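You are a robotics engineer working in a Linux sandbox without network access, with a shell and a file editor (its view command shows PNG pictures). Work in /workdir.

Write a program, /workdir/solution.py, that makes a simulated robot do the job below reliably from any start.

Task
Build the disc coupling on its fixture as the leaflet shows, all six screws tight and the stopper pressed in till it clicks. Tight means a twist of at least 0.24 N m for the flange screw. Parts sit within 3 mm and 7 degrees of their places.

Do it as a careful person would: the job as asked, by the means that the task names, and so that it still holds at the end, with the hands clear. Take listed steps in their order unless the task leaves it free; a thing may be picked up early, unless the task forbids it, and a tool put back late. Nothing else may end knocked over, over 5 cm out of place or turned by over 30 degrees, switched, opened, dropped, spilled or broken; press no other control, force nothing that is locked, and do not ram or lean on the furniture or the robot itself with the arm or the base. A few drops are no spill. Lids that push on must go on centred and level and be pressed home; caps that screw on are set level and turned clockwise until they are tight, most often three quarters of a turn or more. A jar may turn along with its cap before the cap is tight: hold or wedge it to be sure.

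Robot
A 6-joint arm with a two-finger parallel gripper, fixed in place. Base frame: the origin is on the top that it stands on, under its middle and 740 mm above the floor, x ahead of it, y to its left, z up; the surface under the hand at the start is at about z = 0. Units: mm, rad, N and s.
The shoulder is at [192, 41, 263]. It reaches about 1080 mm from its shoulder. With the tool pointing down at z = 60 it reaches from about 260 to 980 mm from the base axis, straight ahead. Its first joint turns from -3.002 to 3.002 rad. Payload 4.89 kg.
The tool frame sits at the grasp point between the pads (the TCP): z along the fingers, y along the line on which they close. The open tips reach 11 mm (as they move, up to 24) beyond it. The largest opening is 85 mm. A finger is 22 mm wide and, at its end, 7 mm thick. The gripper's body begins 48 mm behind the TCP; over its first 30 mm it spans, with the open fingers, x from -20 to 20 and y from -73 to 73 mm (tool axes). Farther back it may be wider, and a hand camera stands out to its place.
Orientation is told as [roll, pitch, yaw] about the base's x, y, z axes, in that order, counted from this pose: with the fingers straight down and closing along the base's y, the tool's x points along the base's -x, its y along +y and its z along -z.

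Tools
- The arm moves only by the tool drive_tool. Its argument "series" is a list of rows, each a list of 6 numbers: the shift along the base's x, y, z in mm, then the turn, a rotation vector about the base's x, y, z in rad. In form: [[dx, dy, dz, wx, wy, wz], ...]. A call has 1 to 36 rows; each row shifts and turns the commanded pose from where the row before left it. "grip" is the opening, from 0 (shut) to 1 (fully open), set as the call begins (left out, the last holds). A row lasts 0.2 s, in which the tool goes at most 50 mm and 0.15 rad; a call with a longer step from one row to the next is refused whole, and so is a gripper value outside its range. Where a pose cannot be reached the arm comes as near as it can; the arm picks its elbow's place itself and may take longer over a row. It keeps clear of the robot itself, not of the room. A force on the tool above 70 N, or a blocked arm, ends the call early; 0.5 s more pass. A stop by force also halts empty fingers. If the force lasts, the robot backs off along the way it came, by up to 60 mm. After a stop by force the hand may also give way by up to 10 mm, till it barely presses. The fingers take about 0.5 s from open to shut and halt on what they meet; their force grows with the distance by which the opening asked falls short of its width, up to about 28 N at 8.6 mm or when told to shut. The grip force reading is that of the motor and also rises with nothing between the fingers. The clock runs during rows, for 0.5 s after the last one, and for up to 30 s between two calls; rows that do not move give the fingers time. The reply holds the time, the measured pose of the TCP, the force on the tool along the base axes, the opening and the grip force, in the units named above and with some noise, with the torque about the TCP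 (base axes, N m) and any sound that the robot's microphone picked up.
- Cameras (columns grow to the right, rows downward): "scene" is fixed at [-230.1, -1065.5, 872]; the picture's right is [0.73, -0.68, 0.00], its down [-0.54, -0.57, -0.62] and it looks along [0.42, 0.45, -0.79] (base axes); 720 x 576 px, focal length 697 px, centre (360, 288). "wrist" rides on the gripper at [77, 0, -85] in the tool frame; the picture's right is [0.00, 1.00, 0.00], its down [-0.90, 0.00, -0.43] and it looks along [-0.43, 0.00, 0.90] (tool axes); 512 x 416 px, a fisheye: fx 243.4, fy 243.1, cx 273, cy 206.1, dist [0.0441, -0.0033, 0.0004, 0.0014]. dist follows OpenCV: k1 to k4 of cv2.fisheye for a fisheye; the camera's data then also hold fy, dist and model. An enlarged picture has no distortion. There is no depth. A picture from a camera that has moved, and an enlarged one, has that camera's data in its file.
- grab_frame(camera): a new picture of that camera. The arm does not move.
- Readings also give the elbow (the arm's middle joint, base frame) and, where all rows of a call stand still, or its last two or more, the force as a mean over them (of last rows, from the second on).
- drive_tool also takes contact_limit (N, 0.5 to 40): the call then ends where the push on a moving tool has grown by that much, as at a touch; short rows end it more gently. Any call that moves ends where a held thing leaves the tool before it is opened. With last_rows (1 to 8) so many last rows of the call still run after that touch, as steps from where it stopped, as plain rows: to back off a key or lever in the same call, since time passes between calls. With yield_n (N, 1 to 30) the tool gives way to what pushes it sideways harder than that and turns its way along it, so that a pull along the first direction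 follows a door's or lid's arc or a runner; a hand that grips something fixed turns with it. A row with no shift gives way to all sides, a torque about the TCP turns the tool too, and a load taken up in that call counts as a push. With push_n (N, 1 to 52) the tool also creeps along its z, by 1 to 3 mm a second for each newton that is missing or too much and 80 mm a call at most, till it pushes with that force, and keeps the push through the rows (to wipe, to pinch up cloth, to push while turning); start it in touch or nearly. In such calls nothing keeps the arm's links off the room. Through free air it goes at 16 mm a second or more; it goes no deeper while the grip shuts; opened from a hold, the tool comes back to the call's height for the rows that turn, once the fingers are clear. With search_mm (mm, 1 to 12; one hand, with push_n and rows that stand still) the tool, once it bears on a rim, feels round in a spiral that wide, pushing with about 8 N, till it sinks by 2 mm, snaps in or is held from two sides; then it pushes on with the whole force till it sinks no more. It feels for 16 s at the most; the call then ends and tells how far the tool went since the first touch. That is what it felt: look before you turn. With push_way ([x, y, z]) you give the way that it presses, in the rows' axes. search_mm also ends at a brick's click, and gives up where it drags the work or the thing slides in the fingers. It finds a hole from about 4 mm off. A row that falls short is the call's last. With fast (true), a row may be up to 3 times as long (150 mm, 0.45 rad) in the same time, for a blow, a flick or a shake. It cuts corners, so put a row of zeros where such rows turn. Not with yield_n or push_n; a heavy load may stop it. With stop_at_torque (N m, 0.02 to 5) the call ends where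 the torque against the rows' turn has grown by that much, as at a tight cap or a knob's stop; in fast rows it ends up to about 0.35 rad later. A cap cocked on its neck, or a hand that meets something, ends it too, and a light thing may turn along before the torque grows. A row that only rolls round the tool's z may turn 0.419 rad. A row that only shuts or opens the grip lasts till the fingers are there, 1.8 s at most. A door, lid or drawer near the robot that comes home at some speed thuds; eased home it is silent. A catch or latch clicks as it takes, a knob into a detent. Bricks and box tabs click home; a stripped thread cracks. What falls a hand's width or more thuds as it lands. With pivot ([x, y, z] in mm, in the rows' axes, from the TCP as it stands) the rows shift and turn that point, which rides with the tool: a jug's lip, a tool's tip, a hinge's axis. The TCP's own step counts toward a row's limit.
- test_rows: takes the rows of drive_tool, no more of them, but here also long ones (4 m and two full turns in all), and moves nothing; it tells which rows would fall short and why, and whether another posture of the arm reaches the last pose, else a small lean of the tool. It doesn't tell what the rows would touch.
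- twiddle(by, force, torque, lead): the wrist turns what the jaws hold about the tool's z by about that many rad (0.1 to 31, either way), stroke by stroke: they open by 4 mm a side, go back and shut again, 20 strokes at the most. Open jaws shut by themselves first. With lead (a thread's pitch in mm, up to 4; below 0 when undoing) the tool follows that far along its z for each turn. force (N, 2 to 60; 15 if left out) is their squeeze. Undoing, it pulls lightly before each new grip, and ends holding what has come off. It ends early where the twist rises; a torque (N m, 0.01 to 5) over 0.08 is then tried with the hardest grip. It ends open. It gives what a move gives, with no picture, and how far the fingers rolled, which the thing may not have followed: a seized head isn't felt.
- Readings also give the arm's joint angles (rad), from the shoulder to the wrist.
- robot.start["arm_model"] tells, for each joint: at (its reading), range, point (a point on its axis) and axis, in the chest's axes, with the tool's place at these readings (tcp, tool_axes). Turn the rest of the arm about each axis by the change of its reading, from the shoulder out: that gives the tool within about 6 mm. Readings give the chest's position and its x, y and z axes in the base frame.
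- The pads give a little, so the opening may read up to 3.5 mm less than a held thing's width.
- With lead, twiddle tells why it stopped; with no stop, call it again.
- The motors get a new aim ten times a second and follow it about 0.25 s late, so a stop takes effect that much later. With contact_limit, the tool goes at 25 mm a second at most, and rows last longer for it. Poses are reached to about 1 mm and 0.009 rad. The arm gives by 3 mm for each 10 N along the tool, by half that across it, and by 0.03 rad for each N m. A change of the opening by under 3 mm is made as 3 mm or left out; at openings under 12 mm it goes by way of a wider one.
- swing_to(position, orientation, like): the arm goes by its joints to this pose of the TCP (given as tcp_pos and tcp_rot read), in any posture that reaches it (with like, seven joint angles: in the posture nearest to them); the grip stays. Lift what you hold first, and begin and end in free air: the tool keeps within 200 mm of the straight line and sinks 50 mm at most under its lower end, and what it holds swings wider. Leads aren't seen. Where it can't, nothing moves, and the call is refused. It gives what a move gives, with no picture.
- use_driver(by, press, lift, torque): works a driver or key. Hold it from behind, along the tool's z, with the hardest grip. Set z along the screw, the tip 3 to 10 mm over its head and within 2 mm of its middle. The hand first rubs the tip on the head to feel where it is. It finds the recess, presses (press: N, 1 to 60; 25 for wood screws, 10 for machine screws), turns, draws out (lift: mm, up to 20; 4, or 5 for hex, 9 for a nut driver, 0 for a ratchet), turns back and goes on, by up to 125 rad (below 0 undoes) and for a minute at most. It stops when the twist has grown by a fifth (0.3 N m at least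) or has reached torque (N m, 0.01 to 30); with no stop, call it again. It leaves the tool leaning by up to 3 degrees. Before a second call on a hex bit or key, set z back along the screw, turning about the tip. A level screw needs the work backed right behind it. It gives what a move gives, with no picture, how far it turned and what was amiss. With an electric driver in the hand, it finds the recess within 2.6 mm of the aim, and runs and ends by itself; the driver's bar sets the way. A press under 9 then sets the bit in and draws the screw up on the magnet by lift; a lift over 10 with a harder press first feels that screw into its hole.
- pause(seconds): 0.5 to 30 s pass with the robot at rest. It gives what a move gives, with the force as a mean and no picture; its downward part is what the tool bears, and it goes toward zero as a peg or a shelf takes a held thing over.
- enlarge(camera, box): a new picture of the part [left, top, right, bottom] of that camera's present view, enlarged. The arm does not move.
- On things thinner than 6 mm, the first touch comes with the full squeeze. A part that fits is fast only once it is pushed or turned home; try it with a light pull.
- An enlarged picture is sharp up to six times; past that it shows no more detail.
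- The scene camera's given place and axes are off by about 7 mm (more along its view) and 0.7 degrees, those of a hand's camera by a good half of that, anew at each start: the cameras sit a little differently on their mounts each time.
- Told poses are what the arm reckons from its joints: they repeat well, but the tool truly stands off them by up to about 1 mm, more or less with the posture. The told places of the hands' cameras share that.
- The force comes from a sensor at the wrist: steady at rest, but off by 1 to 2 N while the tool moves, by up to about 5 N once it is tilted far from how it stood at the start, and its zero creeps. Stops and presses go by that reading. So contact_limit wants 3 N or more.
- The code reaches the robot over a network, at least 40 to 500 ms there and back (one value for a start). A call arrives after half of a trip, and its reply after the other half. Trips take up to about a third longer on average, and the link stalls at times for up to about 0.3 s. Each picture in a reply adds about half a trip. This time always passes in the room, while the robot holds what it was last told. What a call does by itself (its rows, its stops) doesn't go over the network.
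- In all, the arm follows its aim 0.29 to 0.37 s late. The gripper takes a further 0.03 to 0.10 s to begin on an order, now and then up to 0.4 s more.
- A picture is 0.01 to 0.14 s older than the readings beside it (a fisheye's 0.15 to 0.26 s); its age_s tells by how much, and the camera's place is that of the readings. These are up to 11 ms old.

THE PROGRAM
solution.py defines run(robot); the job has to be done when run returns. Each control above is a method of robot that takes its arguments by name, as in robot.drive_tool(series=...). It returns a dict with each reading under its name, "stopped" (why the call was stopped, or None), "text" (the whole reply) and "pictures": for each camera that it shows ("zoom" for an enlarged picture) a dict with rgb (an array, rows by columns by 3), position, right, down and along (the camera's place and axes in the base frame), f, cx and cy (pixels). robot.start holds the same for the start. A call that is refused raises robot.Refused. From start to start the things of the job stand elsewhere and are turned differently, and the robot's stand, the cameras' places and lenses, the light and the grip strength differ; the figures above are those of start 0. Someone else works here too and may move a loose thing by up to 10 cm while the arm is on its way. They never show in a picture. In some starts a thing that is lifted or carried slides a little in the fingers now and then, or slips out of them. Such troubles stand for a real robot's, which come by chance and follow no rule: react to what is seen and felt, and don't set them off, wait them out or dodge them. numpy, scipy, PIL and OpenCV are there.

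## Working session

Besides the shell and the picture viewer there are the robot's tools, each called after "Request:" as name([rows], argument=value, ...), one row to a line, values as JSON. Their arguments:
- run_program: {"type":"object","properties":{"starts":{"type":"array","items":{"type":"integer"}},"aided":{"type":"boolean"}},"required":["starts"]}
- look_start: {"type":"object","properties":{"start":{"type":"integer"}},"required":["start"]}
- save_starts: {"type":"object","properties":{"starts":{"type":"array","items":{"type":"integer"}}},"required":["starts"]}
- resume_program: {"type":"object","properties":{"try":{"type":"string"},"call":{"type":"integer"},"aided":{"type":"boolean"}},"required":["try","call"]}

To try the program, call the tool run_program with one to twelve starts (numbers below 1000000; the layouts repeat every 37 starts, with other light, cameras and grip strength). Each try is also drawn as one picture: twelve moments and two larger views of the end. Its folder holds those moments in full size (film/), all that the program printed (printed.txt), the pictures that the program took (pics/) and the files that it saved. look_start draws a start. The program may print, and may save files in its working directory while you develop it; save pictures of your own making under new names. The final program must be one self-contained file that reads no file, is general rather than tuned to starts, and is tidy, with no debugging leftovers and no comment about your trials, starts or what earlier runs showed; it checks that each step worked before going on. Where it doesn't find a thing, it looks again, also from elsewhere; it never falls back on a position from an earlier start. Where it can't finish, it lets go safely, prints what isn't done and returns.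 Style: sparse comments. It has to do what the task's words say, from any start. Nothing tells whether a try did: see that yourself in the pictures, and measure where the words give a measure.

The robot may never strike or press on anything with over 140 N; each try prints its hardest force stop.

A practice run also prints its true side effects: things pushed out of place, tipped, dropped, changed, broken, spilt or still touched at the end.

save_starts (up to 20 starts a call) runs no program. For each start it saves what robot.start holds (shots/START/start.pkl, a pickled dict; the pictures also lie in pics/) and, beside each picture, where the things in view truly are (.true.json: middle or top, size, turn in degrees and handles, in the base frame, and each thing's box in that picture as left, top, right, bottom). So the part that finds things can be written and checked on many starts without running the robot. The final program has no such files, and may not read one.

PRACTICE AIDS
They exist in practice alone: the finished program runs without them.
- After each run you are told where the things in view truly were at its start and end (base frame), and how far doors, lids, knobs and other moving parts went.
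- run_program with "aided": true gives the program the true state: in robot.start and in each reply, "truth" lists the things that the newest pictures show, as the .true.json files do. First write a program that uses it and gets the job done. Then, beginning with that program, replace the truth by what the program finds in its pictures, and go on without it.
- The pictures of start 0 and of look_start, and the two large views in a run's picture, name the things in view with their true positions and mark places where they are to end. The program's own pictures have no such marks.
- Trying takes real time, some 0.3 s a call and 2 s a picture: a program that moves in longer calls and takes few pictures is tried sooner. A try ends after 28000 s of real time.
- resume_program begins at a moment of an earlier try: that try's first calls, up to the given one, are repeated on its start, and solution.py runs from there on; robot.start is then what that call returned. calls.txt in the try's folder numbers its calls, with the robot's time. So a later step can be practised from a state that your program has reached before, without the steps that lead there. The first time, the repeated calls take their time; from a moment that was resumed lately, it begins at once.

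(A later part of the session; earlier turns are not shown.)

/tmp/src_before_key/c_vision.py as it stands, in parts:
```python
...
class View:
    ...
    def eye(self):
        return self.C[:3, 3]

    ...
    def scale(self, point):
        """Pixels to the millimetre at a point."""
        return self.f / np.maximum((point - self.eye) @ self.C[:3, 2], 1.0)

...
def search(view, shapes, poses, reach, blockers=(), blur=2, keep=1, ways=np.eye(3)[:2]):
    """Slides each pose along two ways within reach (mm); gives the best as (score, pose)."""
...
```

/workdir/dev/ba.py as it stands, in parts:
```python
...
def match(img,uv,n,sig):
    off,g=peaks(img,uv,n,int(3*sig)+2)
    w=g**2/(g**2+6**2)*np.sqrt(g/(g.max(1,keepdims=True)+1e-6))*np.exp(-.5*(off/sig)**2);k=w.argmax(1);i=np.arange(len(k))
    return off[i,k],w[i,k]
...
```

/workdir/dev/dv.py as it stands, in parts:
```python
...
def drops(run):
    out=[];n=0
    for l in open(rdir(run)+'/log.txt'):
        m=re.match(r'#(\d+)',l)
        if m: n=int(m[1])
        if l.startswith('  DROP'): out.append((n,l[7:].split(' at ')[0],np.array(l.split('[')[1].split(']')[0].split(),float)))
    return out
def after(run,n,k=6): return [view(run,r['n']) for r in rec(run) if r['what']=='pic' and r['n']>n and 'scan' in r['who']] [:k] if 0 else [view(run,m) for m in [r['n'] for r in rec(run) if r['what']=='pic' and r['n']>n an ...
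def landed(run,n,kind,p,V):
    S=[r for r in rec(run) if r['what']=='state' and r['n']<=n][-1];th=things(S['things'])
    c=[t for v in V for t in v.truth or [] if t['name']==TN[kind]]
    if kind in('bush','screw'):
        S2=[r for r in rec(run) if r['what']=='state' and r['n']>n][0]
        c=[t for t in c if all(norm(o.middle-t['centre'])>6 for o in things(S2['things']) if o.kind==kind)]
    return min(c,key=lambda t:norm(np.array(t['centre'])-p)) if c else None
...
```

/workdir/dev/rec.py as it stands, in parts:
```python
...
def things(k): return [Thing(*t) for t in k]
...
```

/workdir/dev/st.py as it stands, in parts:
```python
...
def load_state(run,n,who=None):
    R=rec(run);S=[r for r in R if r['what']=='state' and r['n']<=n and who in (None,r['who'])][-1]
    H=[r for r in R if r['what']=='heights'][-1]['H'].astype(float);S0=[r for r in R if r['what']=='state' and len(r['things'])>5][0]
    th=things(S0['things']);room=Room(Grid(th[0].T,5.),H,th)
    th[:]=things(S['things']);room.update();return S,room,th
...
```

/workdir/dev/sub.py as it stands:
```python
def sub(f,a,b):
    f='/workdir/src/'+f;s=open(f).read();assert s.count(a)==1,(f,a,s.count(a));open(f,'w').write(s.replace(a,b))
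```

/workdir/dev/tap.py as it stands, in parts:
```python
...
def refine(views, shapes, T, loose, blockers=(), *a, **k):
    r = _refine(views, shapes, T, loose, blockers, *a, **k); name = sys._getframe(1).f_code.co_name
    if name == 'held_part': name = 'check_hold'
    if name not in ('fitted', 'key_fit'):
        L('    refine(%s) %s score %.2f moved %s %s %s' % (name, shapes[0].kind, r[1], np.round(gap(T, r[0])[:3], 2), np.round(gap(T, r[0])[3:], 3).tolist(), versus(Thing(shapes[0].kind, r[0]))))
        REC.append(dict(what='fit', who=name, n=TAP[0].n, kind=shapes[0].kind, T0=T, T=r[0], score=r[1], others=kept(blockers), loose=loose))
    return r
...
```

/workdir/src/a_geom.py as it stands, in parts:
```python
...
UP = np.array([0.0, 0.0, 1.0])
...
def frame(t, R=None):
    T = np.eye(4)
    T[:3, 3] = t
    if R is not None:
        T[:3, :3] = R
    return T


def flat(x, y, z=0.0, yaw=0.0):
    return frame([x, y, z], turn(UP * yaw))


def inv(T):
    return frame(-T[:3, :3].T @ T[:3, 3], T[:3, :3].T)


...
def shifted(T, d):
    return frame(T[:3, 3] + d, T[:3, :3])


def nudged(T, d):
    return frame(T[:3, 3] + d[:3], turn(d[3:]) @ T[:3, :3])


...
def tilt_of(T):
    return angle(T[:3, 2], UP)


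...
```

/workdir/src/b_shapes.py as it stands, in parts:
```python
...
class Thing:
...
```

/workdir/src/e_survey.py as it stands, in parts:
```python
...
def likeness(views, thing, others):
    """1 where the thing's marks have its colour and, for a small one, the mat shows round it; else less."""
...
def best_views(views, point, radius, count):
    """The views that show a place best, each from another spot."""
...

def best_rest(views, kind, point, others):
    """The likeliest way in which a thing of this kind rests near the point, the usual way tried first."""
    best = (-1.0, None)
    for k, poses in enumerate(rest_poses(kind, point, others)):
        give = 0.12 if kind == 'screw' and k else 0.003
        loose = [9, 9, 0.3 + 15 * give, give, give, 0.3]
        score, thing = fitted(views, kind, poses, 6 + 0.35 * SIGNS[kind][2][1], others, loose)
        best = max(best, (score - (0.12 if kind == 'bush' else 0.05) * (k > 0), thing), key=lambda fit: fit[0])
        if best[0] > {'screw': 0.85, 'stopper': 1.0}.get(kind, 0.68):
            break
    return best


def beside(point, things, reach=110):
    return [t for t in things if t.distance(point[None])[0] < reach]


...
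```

```bash
cd /workdir/dev; cat > t53.py <<'E'
import re,glob,collections,numpy as np
D=collections.defaultdict(list)
for f in sorted(glob.glob('/workdir/runs/02[1-9]*/log.txt')+glob.glob('/workdir/runs/03*/log.txt')):
    run=f.split('/')[3];ctx='';n=0
    for l in open(f):
        m=re.match(r'#(\d+)',l)
        if m: n=m[1]
        m=re.match(r'  > (\w+) ?(<([a-z ]+) \[)?',l)
        if m and m[1] in('insert','confirm','take','stroke','press','stands_upright','look_about'): ctx=m[1]+(':'+m[3] if m[1]=='confirm' else '')
        m=re.match(r'    (refine|fitted)\((\w+)\) ([a-z ]+) score ([\d.]+)',l)
        if m: D[(m[3],m[2],ctx if m[2]=='refit' else '')].append((float(m[4]),run[1:3]+':'+run[9:]+'#'+n))
for k in sorted(D):
    v=sorted(D[k]);s=np.array([x[0] for x in v])
    print(k,len(v),np.percentile(s,[5,25,50]).round(2),' '.join('%.2f@%s'%x for x in v[:5]))
E
python3 t53.py | cut -c1-200
```

```text
('bush', 'check_hold', '') 275 [0.64 0.76 0.81] 0.44@21:27#89 0.47@21:23#441 0.48@24:50#447 0.50@24:50#447 0.54@21:27#459
('bush', 'fit_part', '') 128 [0.58 0.82 0.87] 0.01@21:29#454 0.01@24:64#413 0.02@21:27#471 0.02@24:37#462 0.02@25:73#81
('bush', 'refit', 'confirm:bush') 110 [0.75 0.81 0.84] 0.66@25:44#468 0.70@21:23#451 0.73@25:73#475 0.74@24:83#545 0.74@25:83#465
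('bush', 'take_stock', '') 474 [0.62 0.72 0.76] 0.00@26:74#412 0.08@26:65#288 0.09@26:65#79 0.10@26:65#232 0.24@26:74#164
('disc', 'check_hold', '') 52 [0.52 0.89 0.92] 0.47@26:74#199 0.52@26:74#199 0.52@26:74#201 0.52@26:74#201 0.53@26:74#199
('disc', 'fit_part', '') 21 [0.79 0.84 0.86] 0.49@26:74#194 0.79@21:23#132 0.82@24:94#143 0.84@21:0#157 0.84@21:13#169
('disc', 'refit', 'confirm:bush') 50 [0.79 0.85 0.88] 0.76@21:0#507 0.77@21:23#433 0.78@21:27#468 0.80@24:50#454 0.81@24:83#561
('disc', 'refit', 'confirm:disc') 41 [0.45 0.85 0.87] 0.43@26:74#213 0.44@26:74#212 0.45@26:74#209 0.80@25:73#164 0.81@25:73#163
('disc', 'refit', 'confirm:screw') 63 [0.3  0.85 0.87] 0.26@26:74#273 0.27@26:74#281 0.30@26:74#304 0.30@26:74#323 0.31@26:74#285
('disc', 'refit', 'confirm:thin hub') 16 [0.78 0.82 0.84] 0.73@21:0#524 0.80@24:44#639 0.81@25:37#500 0.81@25:44#484 0.82@21:13#496
('disc', 'refit', 'insert') 134 [0.79 0.85 0.88] 0.26@26:74#297 0.28@26:74#316 0.47@21:7#615 0.49@26:74#223 0.49@26:74#248
('disc', 'refit', 'stroke') 188 [0.82 0.87 0.89] 0.79@21:23#283 0.79@21:23#309 0.80@21:23#270 0.80@21:23#296 0.81@25:83#331
('disc', 'refit', 'take') 21 [0.83 0.87 0.9 ] 0.83@21:13#249 0.83@24:83#411 0.86@24:50#225 0.87@21:23#212 0.87@24:83#267
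('disc', 'take_stock', '') 85 [0.79 0.83 0.88] 0.73@23:57#76 0.73@26:74#171 0.78@26:74#192 0.78@26:75#211 0.79@26:75#190
('fixture', 'refit', 'insert') 32 [0.95 0.96 0.97] 0.95@21:7#111 0.95@24:44#88 0.95@24:44#96 0.95@24:83#72 0.95@25:83#72
('holder', 'fit_part', '') 69 [0.7  0.79 0.84] 0.00@21:27#850 0.62@24:50#744 0.65@24:50#735 0.70@24:83#241 0.71@24:64#204
('holder', 'take_stock', '') 108 [0.78 0.81 0.84] 0.73@26:77#147 0.74@21:7#101 0.74@21:7#88 0.76@21:7#75 0.78@21:7#709
('key', 'take_stock', '') 94 [0.9  0.93 0.94] 0.57@21:27#217 0.87@24:37#469 0.89@21:29#461 0.89@21:7#88 0.90@21:0#642
('rack', 'fit_part', '') 144 [0.83 0.9  0.95] 0.44@21:27#242 0.46@21:27#936 0.59@21:27#230 0.71@21:27#987 0.71@24:94#616
('rack', 'take_stock', '') 174 [0.87 0.93 0.95] 0.28@21:7#88 0.44@21:13#600 0.54@23:57#69 0.54@23:57#76 0.86@24:83#697
('screw', 'check_hold', '') 324 [0.61 0.67 0.73] 0.38@24:83#230 0.52@21:0#565 0.52@25:83#196 0.54@24:94#202 0.54@25:37#511
('screw', 'fit_part', '') 150 [0.57 0.69 0.77] 0.46@21:13#528 0.49@26:79#272 0.51@24:94#520 0.52@25:83#551 0.54@21:13#500
('screw', 'refit', 'confirm:screw') 149 [0.17 0.27 0.69] 0.13@25:37#197 0.14@25:73#560 0.15@25:72#551 0.16@25:83#187 0.16@26:74#274
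('screw', 'refit', 'stands_upright') 104 [0.6  0.7  0.77] 0.46@26:74#270 0.55@24:83#235 0.56@21:23#198 0.59@26:79#265 0.60@21:7#243
('screw', 'refit', 'stroke') 321 [0.6  0.69 0.77] 0.53@24:83#307 0.54@25:73#330 0.56@21:13#276 0.56@24:83#294 0.57@25:83#293
('screw', 'refit', 'take') 37 [0.61 0.68 0.75] 0.56@21:23#213 0.60@25:83#235 0.61@21:13#250 0.62@21:27#254 0.62@24:50#226
('screw', 'take_stock', '') 620 [0.7  0.87 0.91] 0.03@21:13#540 0.07@26:74#471 0.15@26:65#148 0.18@26:74#164 0.30@26:65#88
('stopper', 'check_hold', '') 30 [0.66 0.7  0.76] 0.55@25:83#919 0.66@25:44#948 0.66@25:44#956 0.67@25:44#940 0.69@24:50#752
('stopper', 'fit_part', '') 17 [0.49 0.82 0.86] 0.39@25:44#969 0.52@25:44#978 0.77@25:44#912 0.80@25:44#926 0.82@24:94#848
('stopper', 'refit', 'confirm:stopper') 10 [0.86 0.87 0.9 ] 0.86@21:23#756 0.86@24:94#863 0.87@21:29#820 0.88@24:64#798 0.90@24:50#762
('stopper', 'refit', 'press') 14 [0.84 0.86 0.88] 0.82@21:23#763 0.85@21:23#770 0.85@21:29#827 0.86@21:23#777 0.88@21:13#851
('stopper', 'take_stock', '') 169 [0.69 0.93 0.95] 0.67@26:77#130 0.69@21:0#621 0.69@21:0#628 0.69@21:0#635 0.69@21:0#642
('thick hub', 'check_hold', '') 89 [0.44 0.57 0.8 ] 0.38@24:44#181 0.39@24:44#122 0.41@24:44#87 0.43@24:44#173 0.44@24:44#122
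('thick hub', 'fit_part', '') 39 [0.29 0.4  0.87] 0.13@26:79#81 0.26@26:65#141 0.29@26:84#201 0.31@26:84#99 0.34@26:65#90
('thick hub', 'refit', 'confirm:bush') 60 [0.8  0.84 0.86] 0.76@21:13#166 0.78@21:27#96 0.79@25:37#106 0.80@21:23#95 0.80@24:83#95
('thick hub', 'refit', 'confirm:disc') 21 [0.7  0.76 0.81] 0.53@26:74#211 0.70@26:74#208 0.75@21:27#147 0.75@21:29#169 0.75@24:37#157
('thick hub', 'refit', 'confirm:thick hub') 40 [0.79 0.82 0.85] 0.74@21:13#92 0.76@24:37#90 0.79@21:13#91 0.79@25:37#90 0.80@26:77#79
('thick hub', 'refit', 'insert') 86 [0.76 0.82 0.87] 0.72@25:37#134 0.74@24:50#136 0.75@21:13#160 0.75@24:37#134 0.76@21:27#124
('thick hub', 'take_stock', '') 10 [0.39 0.75 0.83] 0.33@26:65#197 0.46@26:65#132 0.74@24:50#75 0.77@21:13#75 0.83@23:57#69
('thin hub', 'check_hold', '') 42 [0.74 0.84 0.87] 0.59@25:73#484 0.62@21:27#519 0.74@25:73#484 0.77@21:27#511 0.82@21:27#519
('thin hub', 'fit_part', '') 17 [0.87 0.89 0.9 ] 0.87@21:27#497 0.87@24:83#564 0.87@25:83#501 0.88@24:64#473 0.89@21:23#453
('thin hub', 'refit', 'confirm:screw') 44 [0.72 0.76 0.81] 0.60@21:13#624 0.70@24:50#519 0.72@21:27#644 0.73@21:23#486 0.73@21:23#515
('thin hub', 'refit', 'confirm:stopper') 10 [0.85 0.88 0.9 ] 0.83@21:13#843 0.87@24:64#797 0.88@25:83#926 0.89@21:23#755 0.90@24:50#761
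('thin hub', 'refit', 'confirm:thin hub') 32 [0.84 0.85 0.89] 0.82@21:13#498 0.83@25:83#517 0.84@21:23#469 0.84@24:83#579 0.84@25:73#500
('thin hub', 'refit', 'insert') 67 [0.77 0.88 0.9 ] 0.62@21:13#837 0.65@25:73#817 0.76@24:50#755 0.77@25:83#570 0.78@24:83#654
('thin hub', 'refit', 'stroke') 133 [0.79 0.84 0.89] 0.71@21:27#713 0.76@21:13#753 0.77@25:37#630 0.78@21:13#694 0.78@25:37#617
('thin hub', 'refit', 'take') 16 [0.82 0.86 0.94] 0.80@21:27#655 0.82@25:73#600 0.83@25:83#780 0.84@25:37#591 0.87@24:64#575
('thin hub', 'take_stock', '') 105 [0.87 0.92 0.94] 0.87@23:57#69 0.87@23:57#76 0.87@24:83#528 0.87@26:75#218 0.87@26:75#330
```

```bash
cd /workdir/dev; for r in 021_start0 021_start7 021_start13 024_start37 024_start44 024_start50 025_start44 025_start72 025_start73 025_start83 026_start77; do echo $r $(grep -E "check_hold\) thick|lower [-0-9.]+$" ../runs/$r/log.txt | head -8 | sed -E 's/.*score ([0-9.]+).*/\1/; s/ +< lower/L/' | tr '\n' ' '); done; python3 lg.py 25:44 66 100 -g 'thick|lower' | cut -c1-150 | head -30; python3 rec.py 24:44 87 122 26:74 194 26:75 79 26:84 99 26:65 90 h400 c3
```

```text
021_start0 0.80 0.84 L 1.05 L 0.10 L -0.30 L 0.14 L 0.37 L -0.26
021_start7 0.88 0.87 L 0.35 L 0.04 L 0.16 L 0.20 L 0.50 L 0.28
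021_start13 0.84 0.83 L 1.05 L -0.03 L 0.07 L 0.46 L -0.08 L 0.31
024_start37 L -0.37 0.76 0.80 L 1.16 L 0.04 L -0.35 L -0.19 L 0.24
024_start44 0.87 0.83 L 10.77 0.64 0.61 0.58 0.50 L 9.10
024_start50 0.86 0.88 L 0.95 L -0.02 L -0.19 L 0.32 L 0.09 L 0.16
025_start44 0.87 0.84 L 0.90 L 0.14 L 0.34 L 0.07 L 0.33 L 0.22
025_start72 0.88 0.90 L 0.47 L -0.10 L -0.76 L -0.01 L 2.98 L 0.28
025_start73 0.87 0.80 L 0.70 L -0.11 L -0.42 L -0.08 L 2.82 L 0.29
025_start83 0.80 0.81 L 0.48 L -0.53 L -0.34 L -0.42 L 0.20 L -0.02
026_start77 0.85 0.84 L 0.67 L -0.43 L -0.56 L -0.24 L 0.59 L 0.27
70 (check_hold) thick hub 0.87 [0.05 -0.04 -0.05] [0.003 0.003 -0.001] err[-0.3 0.7 0.7] tilt0
72 (check_hold) thick hub 0.84 [0 0.02 0.01] [0.001 0.001 0.001] err[-0.5 1.2 0.6] tilt0
74 > lower [678.7 -381.7 19.7] y-15.0 27.00
#75 t88 lower[3] [677.9 -381.5 88.8] j6 -1.04 F[0 -1 -1.7] Tz0.0 w36.0
#76 t92 lower[18 cl=6] [678.3 -381.9 58.7] j6 -1.04 F[0 -1 2.8] Tz0.01 w36.0
76 < lower 0.90
78 > confirm <thick hub [678.5 -381.8 20.6] y-14.8 z[0.003 -0.003 1]> <fixture [678.8 -381.8 -0.2] y-135.0> [678.8 -381.8 19.8] y-15.0
79 (refit) thick hub 0.89 [-0.01 0.5 0.43] [0.001 0.005 0.005] err[-0.1 0.7 0.2] tilt0
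80 (refit) thick hub 0.88 [0.26 0.5 0.01] [0 0 0.005] err[0.1 0.7 -0.2] tilt0
80 < persist <thick hub [679.1 -381.3 19.8] y-14.7>
87 > insert <thick hub [679.1 -381.3 19.8] y-14.7> [703.7 -356.4 30.8] y15.3 3.00 1.60
90 (refit) thick hub 0.93 [-0.21 -0.02 0.17] [0 0 -0.001] err[-0.1 0.7 0] tilt0
91 > lower [703.5 -356.5 31] y15.2 3.00
#92 t116 lower[3] [703.4 -356.6 66.2] j6 -1.21 F[0 -1 -0.4] Tz0.03 w18.4
#93 t118 lower[6 cl=6] [703.7 -356.7 59.4] j6 -1.22 F[0 0 3.4] Tz-0.01 w18.4
93 < lower 0.14
95 > confirm <bush [703.8 -356.9 31.1] y15.4 z[-0.003 0 1]> <thick hub [679.1 -381.3 19.8] y-14.7> [703.7 -356.4 30.8] y15.3
96 (refit) thick hub 0.95 [-0.29 -0.15 0.04] [0 0 -0.002] err[-0.2 0.5 -0.1] tilt0
```

View /workdir/v/o.png

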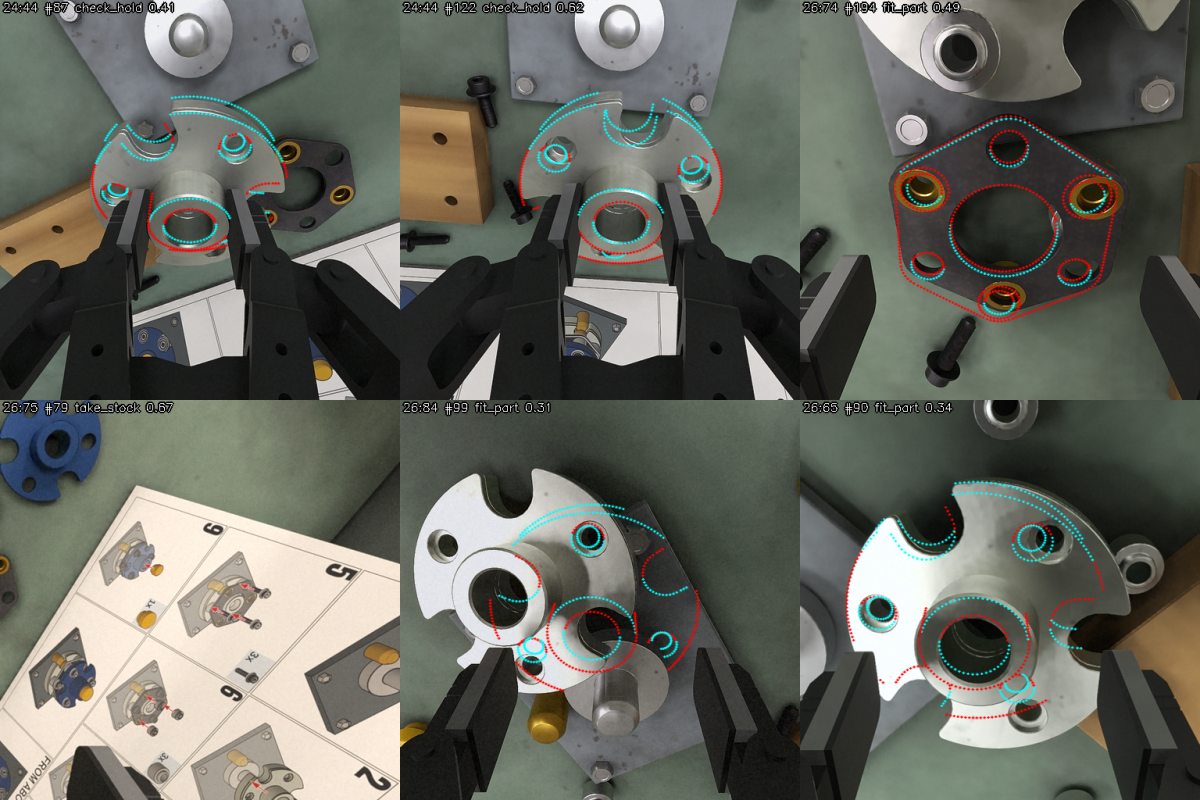

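```bash
cd /workdir/dev; python3 - <<'E'
from sub import sub
sub('e_survey.py','''def best_rest(views''','''def hunted(views, thing, spread, reach, others, axes=np.eye(3), count=400):
    """The best fit within a spread of shifts and turns, each round drawing new poses nearer to the best ones."""
    chance, view, centred = np.random.default_rng(0), views[0], frame(-thing.shape.middle)
    shapes, poses, near = [Thing(thing.kind, centred)], [thing.T @ inv(centred)], view.scale(thing.middle)
    for share in (1, 0.45, 0.2):
        jolts = (chance.normal(size=(int(count * share ** 0.7), 2, 3)) * np.reshape(spread, (2, 3)) * share) @ axes.T
        poses += [nudged(poses[k % len(poses)], d.ravel()) for k, d in enumerate(jolts)]
        blur = int(np.clip(near * (0.8 + share), 2, 8))
        poses = [T for _, T in search(view, shapes, poses, reach if share == 1 else min(reach, 6), others, blur, 10)]
    fits = []
    for T in poses[:5]:
        T, score = refine(views, shapes, T, np.maximum(spread, [min(reach, 3)] * 2 + [0] * 4), others, axes)
        fit = Thing(thing.kind, T @ centred)
        fits.append((score * likeness(views, fit, others), fit))
    return max(fits, key=lambda fit: fit[0])


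def best_rest(views''')
E
cat > t54.py <<'E'
from dv import *
def err(t,tr): return 'err %s tilt %.0f/%d'%((t.middle-tr['centre']).round(1),np.degrees(tilt_of(t.T)),tr['tilt'])
for run,n,kind in (('26:74',155,'disc'),('26:75',70,'thick hub'),('26:84',70,'thick hub'),('26:65',70,'thick hub')):
    p=[d for d in drops(run) if d[0]==n][0][2];V=after(run,n,12);tr=landed(run,n,kind,p,V);c=np.array(tr['centre'],float)
    S,room,th=load_state(run,n+4,'look_about');others=beside(c,[t for t in th if t.kind!=kind])
    for off,reach in (((10,5),25),((45,-30),70)):
      for VV in (V[:6],V):
        q=c*[1,1,0]+[*off,0];ch=best_views(VV,c,58,3);t0=time.time()
        s,t=hunted(ch,Thing(kind,flat(q[0],q[1],10)),[0,0,9,.12,.12,.7],reach,others);print(run,'far',len(ch),off,'%.2f'%s,err(t,tr),'%.1fs'%(time.time()-t0))
    for f in fits(run,None,'fit_part',kind):
        if f['n']>n and f['n']<n+150:
            v=view(run,f['n']);t0=time.time();s,t=hunted([v],Thing(kind,shifted(f['T0'],UP*6)),[0,0,7,.12,.12,.2],14,things(f['others']));print('   close',f['n'],'%.2f->%.2f'%(f['score'],s),'from',(Thing(kind,f['T0']).middle-c).round(0),err(t,tr),'%.1fs'%(time.time()-t0))
E
python3 t54.py
```

```text
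26:74 far 1 (10, 5) 0.88 err [ 1.1 -0.1 -0.6] tilt 10/10 5.1s
26:74 far 2 (10, 5) 0.89 err [1.  0.3 1. ] tilt 10/10 5.6s
26:74 far 1 (45, -30) 0.88 err [ 1.1 -0.2 -1. ] tilt 10/10 14.8s
26:74 far 2 (45, -30) 0.89 err [1.  0.3 1.1] tilt 10/10 14.5s
   close 194 0.49->0.90 from [ 0. -2. -7.] err [0.8 0.  0.3] tilt 10/10 4.8s
26:75 far 1 (10, 5) 0.86 err [ 0.9 -0.2  0.9] tilt 11/9 4.0s
26:75 far 2 (10, 5) 0.88 err [ 0.9 -0.3  0.6] tilt 10/9 4.4s
26:75 far 1 (45, -30) 0.84 err [ 0.7 -0.4  0.4] tilt 10/9 9.8s
26:75 far 2 (45, -30) 0.87 err [ 0.9 -0.7 -0.4] tilt 7/9 9.9s
   close 81 0.34->0.86 from [ 1. -1. -7.] err [ 1.  -0.8  0.6] tilt 9/9 3.5s
   close 90 0.34->0.85 from [ 1. -1. -7.] err [ 1.3 -0.9  0.8] tilt 9/9 3.5s
   close 99 0.34->0.86 from [ 1. -1. -7.] err [ 1.2 -0.6  0.8] tilt 9/9 3.5s
26:84 far 1 (10, 5) 0.94 err [1.5 0.1 0.7] tilt 16/15 3.2s
26:84 far 1 (10, 5) 0.96 err [ 1.6 -0.1  0.5] tilt 16/15 3.1s
26:84 far 1 (45, -30) 0.94 err [1.5 0.1 0.7] tilt 16/15 7.6s
26:84 far 1 (45, -30) 0.96 err [ 1.6 -0.1  0.8] tilt 16/15 8.0s
   close 81 0.40->0.93 from [  4.  -1. -11.] err [ 1.6 -0.5  1. ] tilt 15/15 3.1s
   close 90 0.41->0.93 from [  5.  -1. -11.] err [ 1.5 -0.4  0.7] tilt 15/15 3.2s
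   close 99 0.31->0.44 from [ 39.  -7. -11.] err [ 39.2 -21.1 -31. ] tilt 6/15 3.5s
   close 108 0.42->0.92 from [  4.  -1. -11.] err [ 1.5 -0.7  0.9] tilt 15/15 3.2s
   close 201 0.29->0.92 from [ 24.  -4. -11.] err [ 1.5 -0.2  0.6] tilt 15/15 3.6s
26:65 far 1 (10, 5) 0.95 err [ 0.2  0.6 -0.1] tilt 11/11 4.4s
26:65 far 1 (10, 5) 0.95 err [ 0.2  0.6 -0.1] tilt 11/11 4.1s
26:65 far 1 (45, -30) 0.95 err [ 0.2  0.6 -0.2] tilt 11/11 8.1s
26:65 far 1 (45, -30) 0.95 err [ 0.2  0.6 -0.2] tilt 11/11 9.0s
   close 81 0.38->0.90 from [  2.   1. -17.] err [0.6 0.6 0.5] tilt 11/11 4.0s
   close 90 0.34->0.85 from [  2.   0. -17.] err [0.5 0.6 0.4] tilt 11/11 3.7s
   close 141 0.26->0.48 from [-80. -48. -17.] err [-78.6 -23.1 -31. ] tilt 7/11 3.6s
```

```bash
cd /workdir/dev; python3 lg.py 26:77 302 330 -v 'take_stock\) (scr|bush|stop|thin|hold|rack)' | cut -c1-170 | head -24; echo; python3 lg.py 26:79 298 420 -v 'take_stock\) (scr|bush|stop|thin|hold|rack)' | cut -c1-170 | head -120
```

```text
#302 t511 arm_run[8] [779.2 -231.2 126.9] j6 0.04 F[-1 0 1.3] Tz0.03 w15.6
DROP key at [778.8 -230.9 32.9] y-29.9 z[0.001 -0.002 1] local [-129 114 33]
#303 t513 arm_run[4 grip=0.35] [779.2 -231.2 126.8] j6 0.04 F[-1 0 1.7] Tz0.02 w29.1
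#304 t515 arm_run[4 grip=0.00] [779.2 -231.2 126.7] j6 0.04 F[-1 0 1.8] Tz0.04 w0.0
< insert !! the key slipped from the fingers
< move_key !! the key slipped from the fingers
> look_about [779.2 -231.2 126.7]
#305 t517 arm_run[8 grip=1.00] [804.9 -239.3 355.2] j6 -0.17 F[-1 1 1.2] Tz0.0 w85.3
#312 t523 arm_run[5 grip=1.00] [674.3 -248.6 354.8] j6 -0.20 F[-1 0 0.4] Tz-0.01 w85.3
found key 0.92 [789.8 -197.3 19.6] y-122.0 z[0.846 -0.534 -0.011]
< look_about None
> move_key False
> set_aside <key [789.8 -197.3 19.6] y-122.0 z[0.846 -0.534 -0.011]> [48]
< set_aside False
< move_key !! the hand cannot get at the key
> look_about [835.71 -226.24 19.06]
#319 t532 arm_run[6 grip=1.00] [845.7 -250 355.4] j6 -0.16 F[0 1 2.2] Tz0.01 w85.3
(take_stock) key 0.93 [-0.39 0.48 -0.01] [0 0 -0.002]
< look_about None
> move_key False
> set_aside <key [789.8 -197.3 19.6] y-122.0 z[0.846 -0.534 -0.011]> [48]
< set_aside False
< move_key !! the hand cannot get at the key
> look_about [835.71 -226.24 19.06]

#298 t398 arm_run[2] [325 -820 152.4] j6 0.66 F[0 0 -0.1] Tz-0.01 w15.5
DROP key at [325 -819.2 58.5] y62.6 z[0.001 0 1] local [-65 269 59]
#299 t400 arm_run[4 grip=0.35] [324.9 -820.2 151.8] j6 0.66 F[0 0 0.2] Tz-0.02 w29.2 heard: thud, thud
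#300 t402 arm_run[4 grip=0.00] [324.9 -820.2 151.8] j6 0.66 F[0 0 0.4] Tz-0.02 w0.0
< insert !! the key slipped from the fingers
< move_key !! the key slipped from the fingers
> look_about [324.9 -820.2 151.8]
#301 t404 arm_run[8 grip=1.00] [321.7 -810.3 363.4] j6 -0.16 F[0 1 0.9] Tz-0.01 w84.8
#308 t408 arm_run[5 grip=1.00] [303.7 -718.9 355.5] j6 -0.18 F[0 1 -0.8] Tz0.0 w84.8
#315 t413 arm_run[9 grip=1.00] [144.4 -472.9 354.8] j6 -0.28 F[0 1 -0.3] Tz-0.01 w84.8
#322 t417 arm_run[10 grip=1.00] [264.3 -805.3 357.4] j6 -0.16 F[0 0 0.9] Tz0.0 w84.8
#329 t422 arm_run[10 grip=1.00] [378.8 -484.4 355.4] j6 -0.23 F[0 1 -0.5] Tz-0.02 w84.8
found key 0.85 [591.8 -971.2 36.2] y62.0 z[-0.84 0.473 -0.265]
< look_about None
> move_key False
> take <key [591.8 -971.2 36.2] y62.0 z[-0.84 0.473 -0.265]> <grip lean54 w72/85 c29>
#336 t434 arm_run[23 grip=1.00] [503.5 -923 78.9] j6 2.52 F[1 0 3.5] Tz-0.12 w84.8
key_fit 0.79 [590.1 -975.9 35.5] y59.3 z[-0.817 0.512 -0.265]
#338 t435 arm_run[3] [503.5 -922.7 62.1] j6 2.57 F[0 1 3.1] Tz-0.15 w84.8
#339 t438 arm_run[9 cl=5] [503.7 -923.3 23.2] j6 2.57 F[0 1 3.3] Tz-0.12 w84.8
#340 t440 arm_run[3 grip=0.00] [503.6 -923.4 23.7] j6 2.57 F[0 1 3.4] Tz-0.08 w72.8
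#341 t442 arm_run[6] [503.6 -923.5 85.8] j6 2.57 F[0 1 2.2] Tz-0.11 w72.8
< take None hold [69.5 0 74.5] y-90.0 z[-0.785 0 -0.619]
> check_hold
key_fit 0.65
< check_hold True hold [68.5 0.9 75.9] y-89.9 z[-0.785 -0.003 -0.62]
> insert <rack [362.1 -705.3 0.3] y0.0> [338 -657.3 5] y90.0 18.30 4.00
#343 t447 arm_run[18] [347 -657.7 165.4] j6 2.24 F[0 1 -2.9] Tz0.11 w72.8
DROP key at [330.3 -658.5 64.5] y90.2 z[-0.003 0.002 1] local [-70 108 65]
#344 t448 arm_run[4 grip=1.00] [346.7 -656.8 165.4] j6 2.24 F[0 1 -2.8] Tz0.09 w85.2 heard: thud, thud
#345 t451 arm_run[4 grip=0.00] [346.7 -656.8 165.4] j6 2.24 F[0 1 -2.7] Tz0.11 w0.0
< insert !! the key slipped from the fingers
< move_key !! the key slipped from the fingers
> look_about [346.7 -656.8 165.4]
#346 t455 arm_run[18 grip=1.00] [357.2 -681.4 355.4] j6 -0.18 F[0 0 -0.4] Tz-0.02 w85.2
#353 t459 arm_run[5 grip=1.00] [275 -580.9 354.8] j6 -0.22 F[0 1 -0.6] Tz-0.01 w85.2
found key 0.93 [260.5 -646.9 40.1] y87.5 z[0.994 -0.049 -0.096]
< look_about None
> move_key False
> set_aside <key [260.5 -646.9 40.1] y87.5 z[0.994 -0.049 -0.096]> [48]
< set_aside False
< move_key !! the hand cannot get at the key
> look_about [314.4 -649.63 34.92]
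#360 t467 arm_run[5 grip=1.00] [324 -674.9 355.4] j6 -0.19 F[1 0 0.3] Tz-0.01 w85.2
(take_stock) key 0.92 [-0.26 -0.33 -0.04] [0.001 0.004 0.002]
< look_about None
> move_key False
> set_aside <key [260.5 -646.9 40.1] y87.5 z[0.994 -0.049 -0.096]> [48]
< set_aside False
< move_key !! the hand cannot get at the key
> look_about [314.4 -649.63 34.92]
#367 t471 arm_run[3 grip=1.00] [324 -674.8 355.4] j6 -0.19 F[0 1 0.1] Tz-0.02 w85.2
(take_stock) key 0.92 [-0.22 -0.43 -0.04] [0.001 0.003 0.002]
< look_about None
> move_key False
> set_aside <key [260.5 -646.9 40.1] y87.5 z[0.994 -0.049 -0.096]> [48]
> take <key [260.5 -646.9 40.1] y87.5 z[0.994 -0.049 -0.096]> <grip lean4 w72/85 c14>
#374 t483 arm_run[17 grip=1.00] [358.2 -651.7 91.1] j6 1.85 F[0 0 0.2] Tz-0.03 w85.2
key_fit 0.93 [258.6 -649.3 31.5] y88.4 z[1 -0.028 0.01]
< take !! there is no room for the fingers at the key
< set_aside !! there is no room for the fingers at the key
< move_key !! there is no room for the fingers at the key
> move_key False
> set_aside <key [258.6 -649.3 31.5] y88.4 z[1 -0.028 0.01]> [48]
< set_aside False
< move_key !! the hand cannot get at the key
> look_about [312.87 -650.8 32.03]
#376 t489 arm_run[17 grip=1.00] [323 -675.2 355.6] j6 -0.18 F[0 1 0.1] Tz-0.03 w85.2
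(take_stock) key 0.94 [0.88 0.67 -0.07] [0 0.004 -0.002]
< look_about None
> move_key False
> set_aside <key [258.6 -649.3 31.5] y88.4 z[1 -0.028 0.01]> [48]
> take <key [258.6 -649.3 31.5] y88.4 z[1 -0.028 0.01]> <grip lean1 w72/85 c13>
#383 t500 arm_run[11 grip=1.00] [357 -652.1 92.8] j6 -1.31 F[0 0 -0.5] Tz0.0 w85.2
key_fit 0.90 [259.6 -648.3 25.9] y88.1 z[0.998 -0.032 0.059]
#385 t502 arm_run[3] [357.6 -651.3 56.9] j6 -1.32 F[1 0 0] Tz-0.01 w85.2
#386 t503 arm_run[5 cl=5] [357.7 -651.3 37.3] j6 -1.32 F[0 0 0.6] Tz-0.02 w85.2
#387 t505 arm_run[3 grip=0.00] [357.5 -652.4 40.3] j6 -1.32 F[1 0 5.5] Tz0.0 w72.0
#388 t507 arm_run[6] [357.3 -651.1 100.2] j6 -1.32 F[0 0 -0.4] Tz-0.02 w72.0
< take None hold [98.7 0 7.6] y89.9 z[-1 0.001 0.009]
> set_down
#389 t510 arm_run[11] [68.1 -622.7 55.1] j6 -1.27 F[0 0 -0.3] Tz-0.02 w72.0
> lower [-16.8 -573.4 3.7] y60.0 z[0.865 -0.499 0.051] 6 4
#390 t512 arm_run[4] [68.2 -622.6 27.5] j6 -1.27 F[0 0 -0.3] Tz-0.03 w72.0
#391 t514 arm_run[7 cl=4] [68.4 -622.3 17.7] j6 -1.27 F[0 0 0.9] Tz-0.03 w72.0 STOP 7
< lower 0.42
#392 t516 arm_run[3 grip=0.98] [68.4 -622.3 17.7] j6 -1.27 F[0 0 0.6] Tz-0.01 w82.8
#393 t517 arm_run[4] [68.2 -622.7 59.7] j6 -1.27 F[0 1 -0.1] Tz-0.02 w82.8
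< set_down None
< set_aside True
< move_key None
> move_key False
> take <key [-16.5 -573.2 3.9] y60.0 z[0.865 -0.5 0.054]> <grip lean42 w72/85 c22>
#394 t521 arm_run[8 grip=1.00] [74.6 -624.9 75.8] j6 -0.89 F[0 1 -2.8] Tz0.07 w82.8
key_fit 0.88 [-16.6 -573.2 4.7] y60.1 z[0.866 -0.498 0.052]
#396 t523 arm_run[3] [74.5 -625.7 34.2] j6 -0.88 F[0 0 -3.3] Tz0.06 w82.8
#397 t524 arm_run[4 cl=5] [74.5 -625.9 19.9] j6 -0.88 F[0 1 -2.5] Tz0.11 w82.8
#398 t526 arm_run[3 grip=0.00] [74.6 -626 20.3] j6 -0.88 F[1 1 -2.3] Tz0.08 w72.0
#399 t528 arm_run[6] [74.9 -625.8 83.5] j6 -0.88 F[0 1 -3.2] Tz0.08 w44.0 STOP 6: the held thing left the tool
< take !! the key slipped from the fingers
< move_key !! the key slipped from the fingers
> look_about [74.9 -625.8 83.5]
#400 t531 arm_run[11 grip=1.00] [75.6 -652.7 355.3] j6 -0.21 F[1 0 -0.2] Tz-0.04 w85.2
#407 t535 arm_run[6 grip=1.00] [201.1 -603.2 355] j6 -0.22 F[1 0 -0.1] Tz-0.02 w85.2
found key 0.97 [-21.4 -569.8 5.7] y59.9 z[0.863 -0.504 0.042]
< look_about None
> move_key False
> take <key [-21.4 -569.8 5.7] y59.9 z[0.863 -0.504 0.042]> <grip lean42 w72/85 c24>
#414 t543 arm_run[11 grip=1.00] [66.3 -622.4 78.7] j6 -0.91 F[0 1 -3.5] Tz0.1 w85.2
key_fit 0.90 [-21.3 -570.7 5.7] y60.2 z[0.865 -0.501 0.036]
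#416 t545 arm_run[3] [66.2 -624.2 38.7] j6 -0.95 F[0 1 -3.8] Tz0.07 w85.2
#417 t546 arm_run[4 cl=5] [66 -624.1 23.9] j6 -0.95 F[1 1 -2.9] Tz0.14 w85.2
#418 t548 arm_run[3 grip=0.00] [66.5 -624.8 25.7] j6 -0.95 F[1 0 0.8] Tz0.12 w73.2
#419 t550 arm_run[6] [65.8 -624.1 87.4] j6 -0.95 F[0 1 -3.2] Tz0.08 w0.0 STOP 6: the held thing left the tool
< take !! the key slipped from the fingers
< move_key !! the key slipped from the fingers
< persist !! tightening a screw failed
#420 t552 <module>>stand_clear>rise>arm_run [series=4] [66.2 -623.9 200.4] j6 -0.95 F[1 1 -3.8] Tz0.09 w0.0
```

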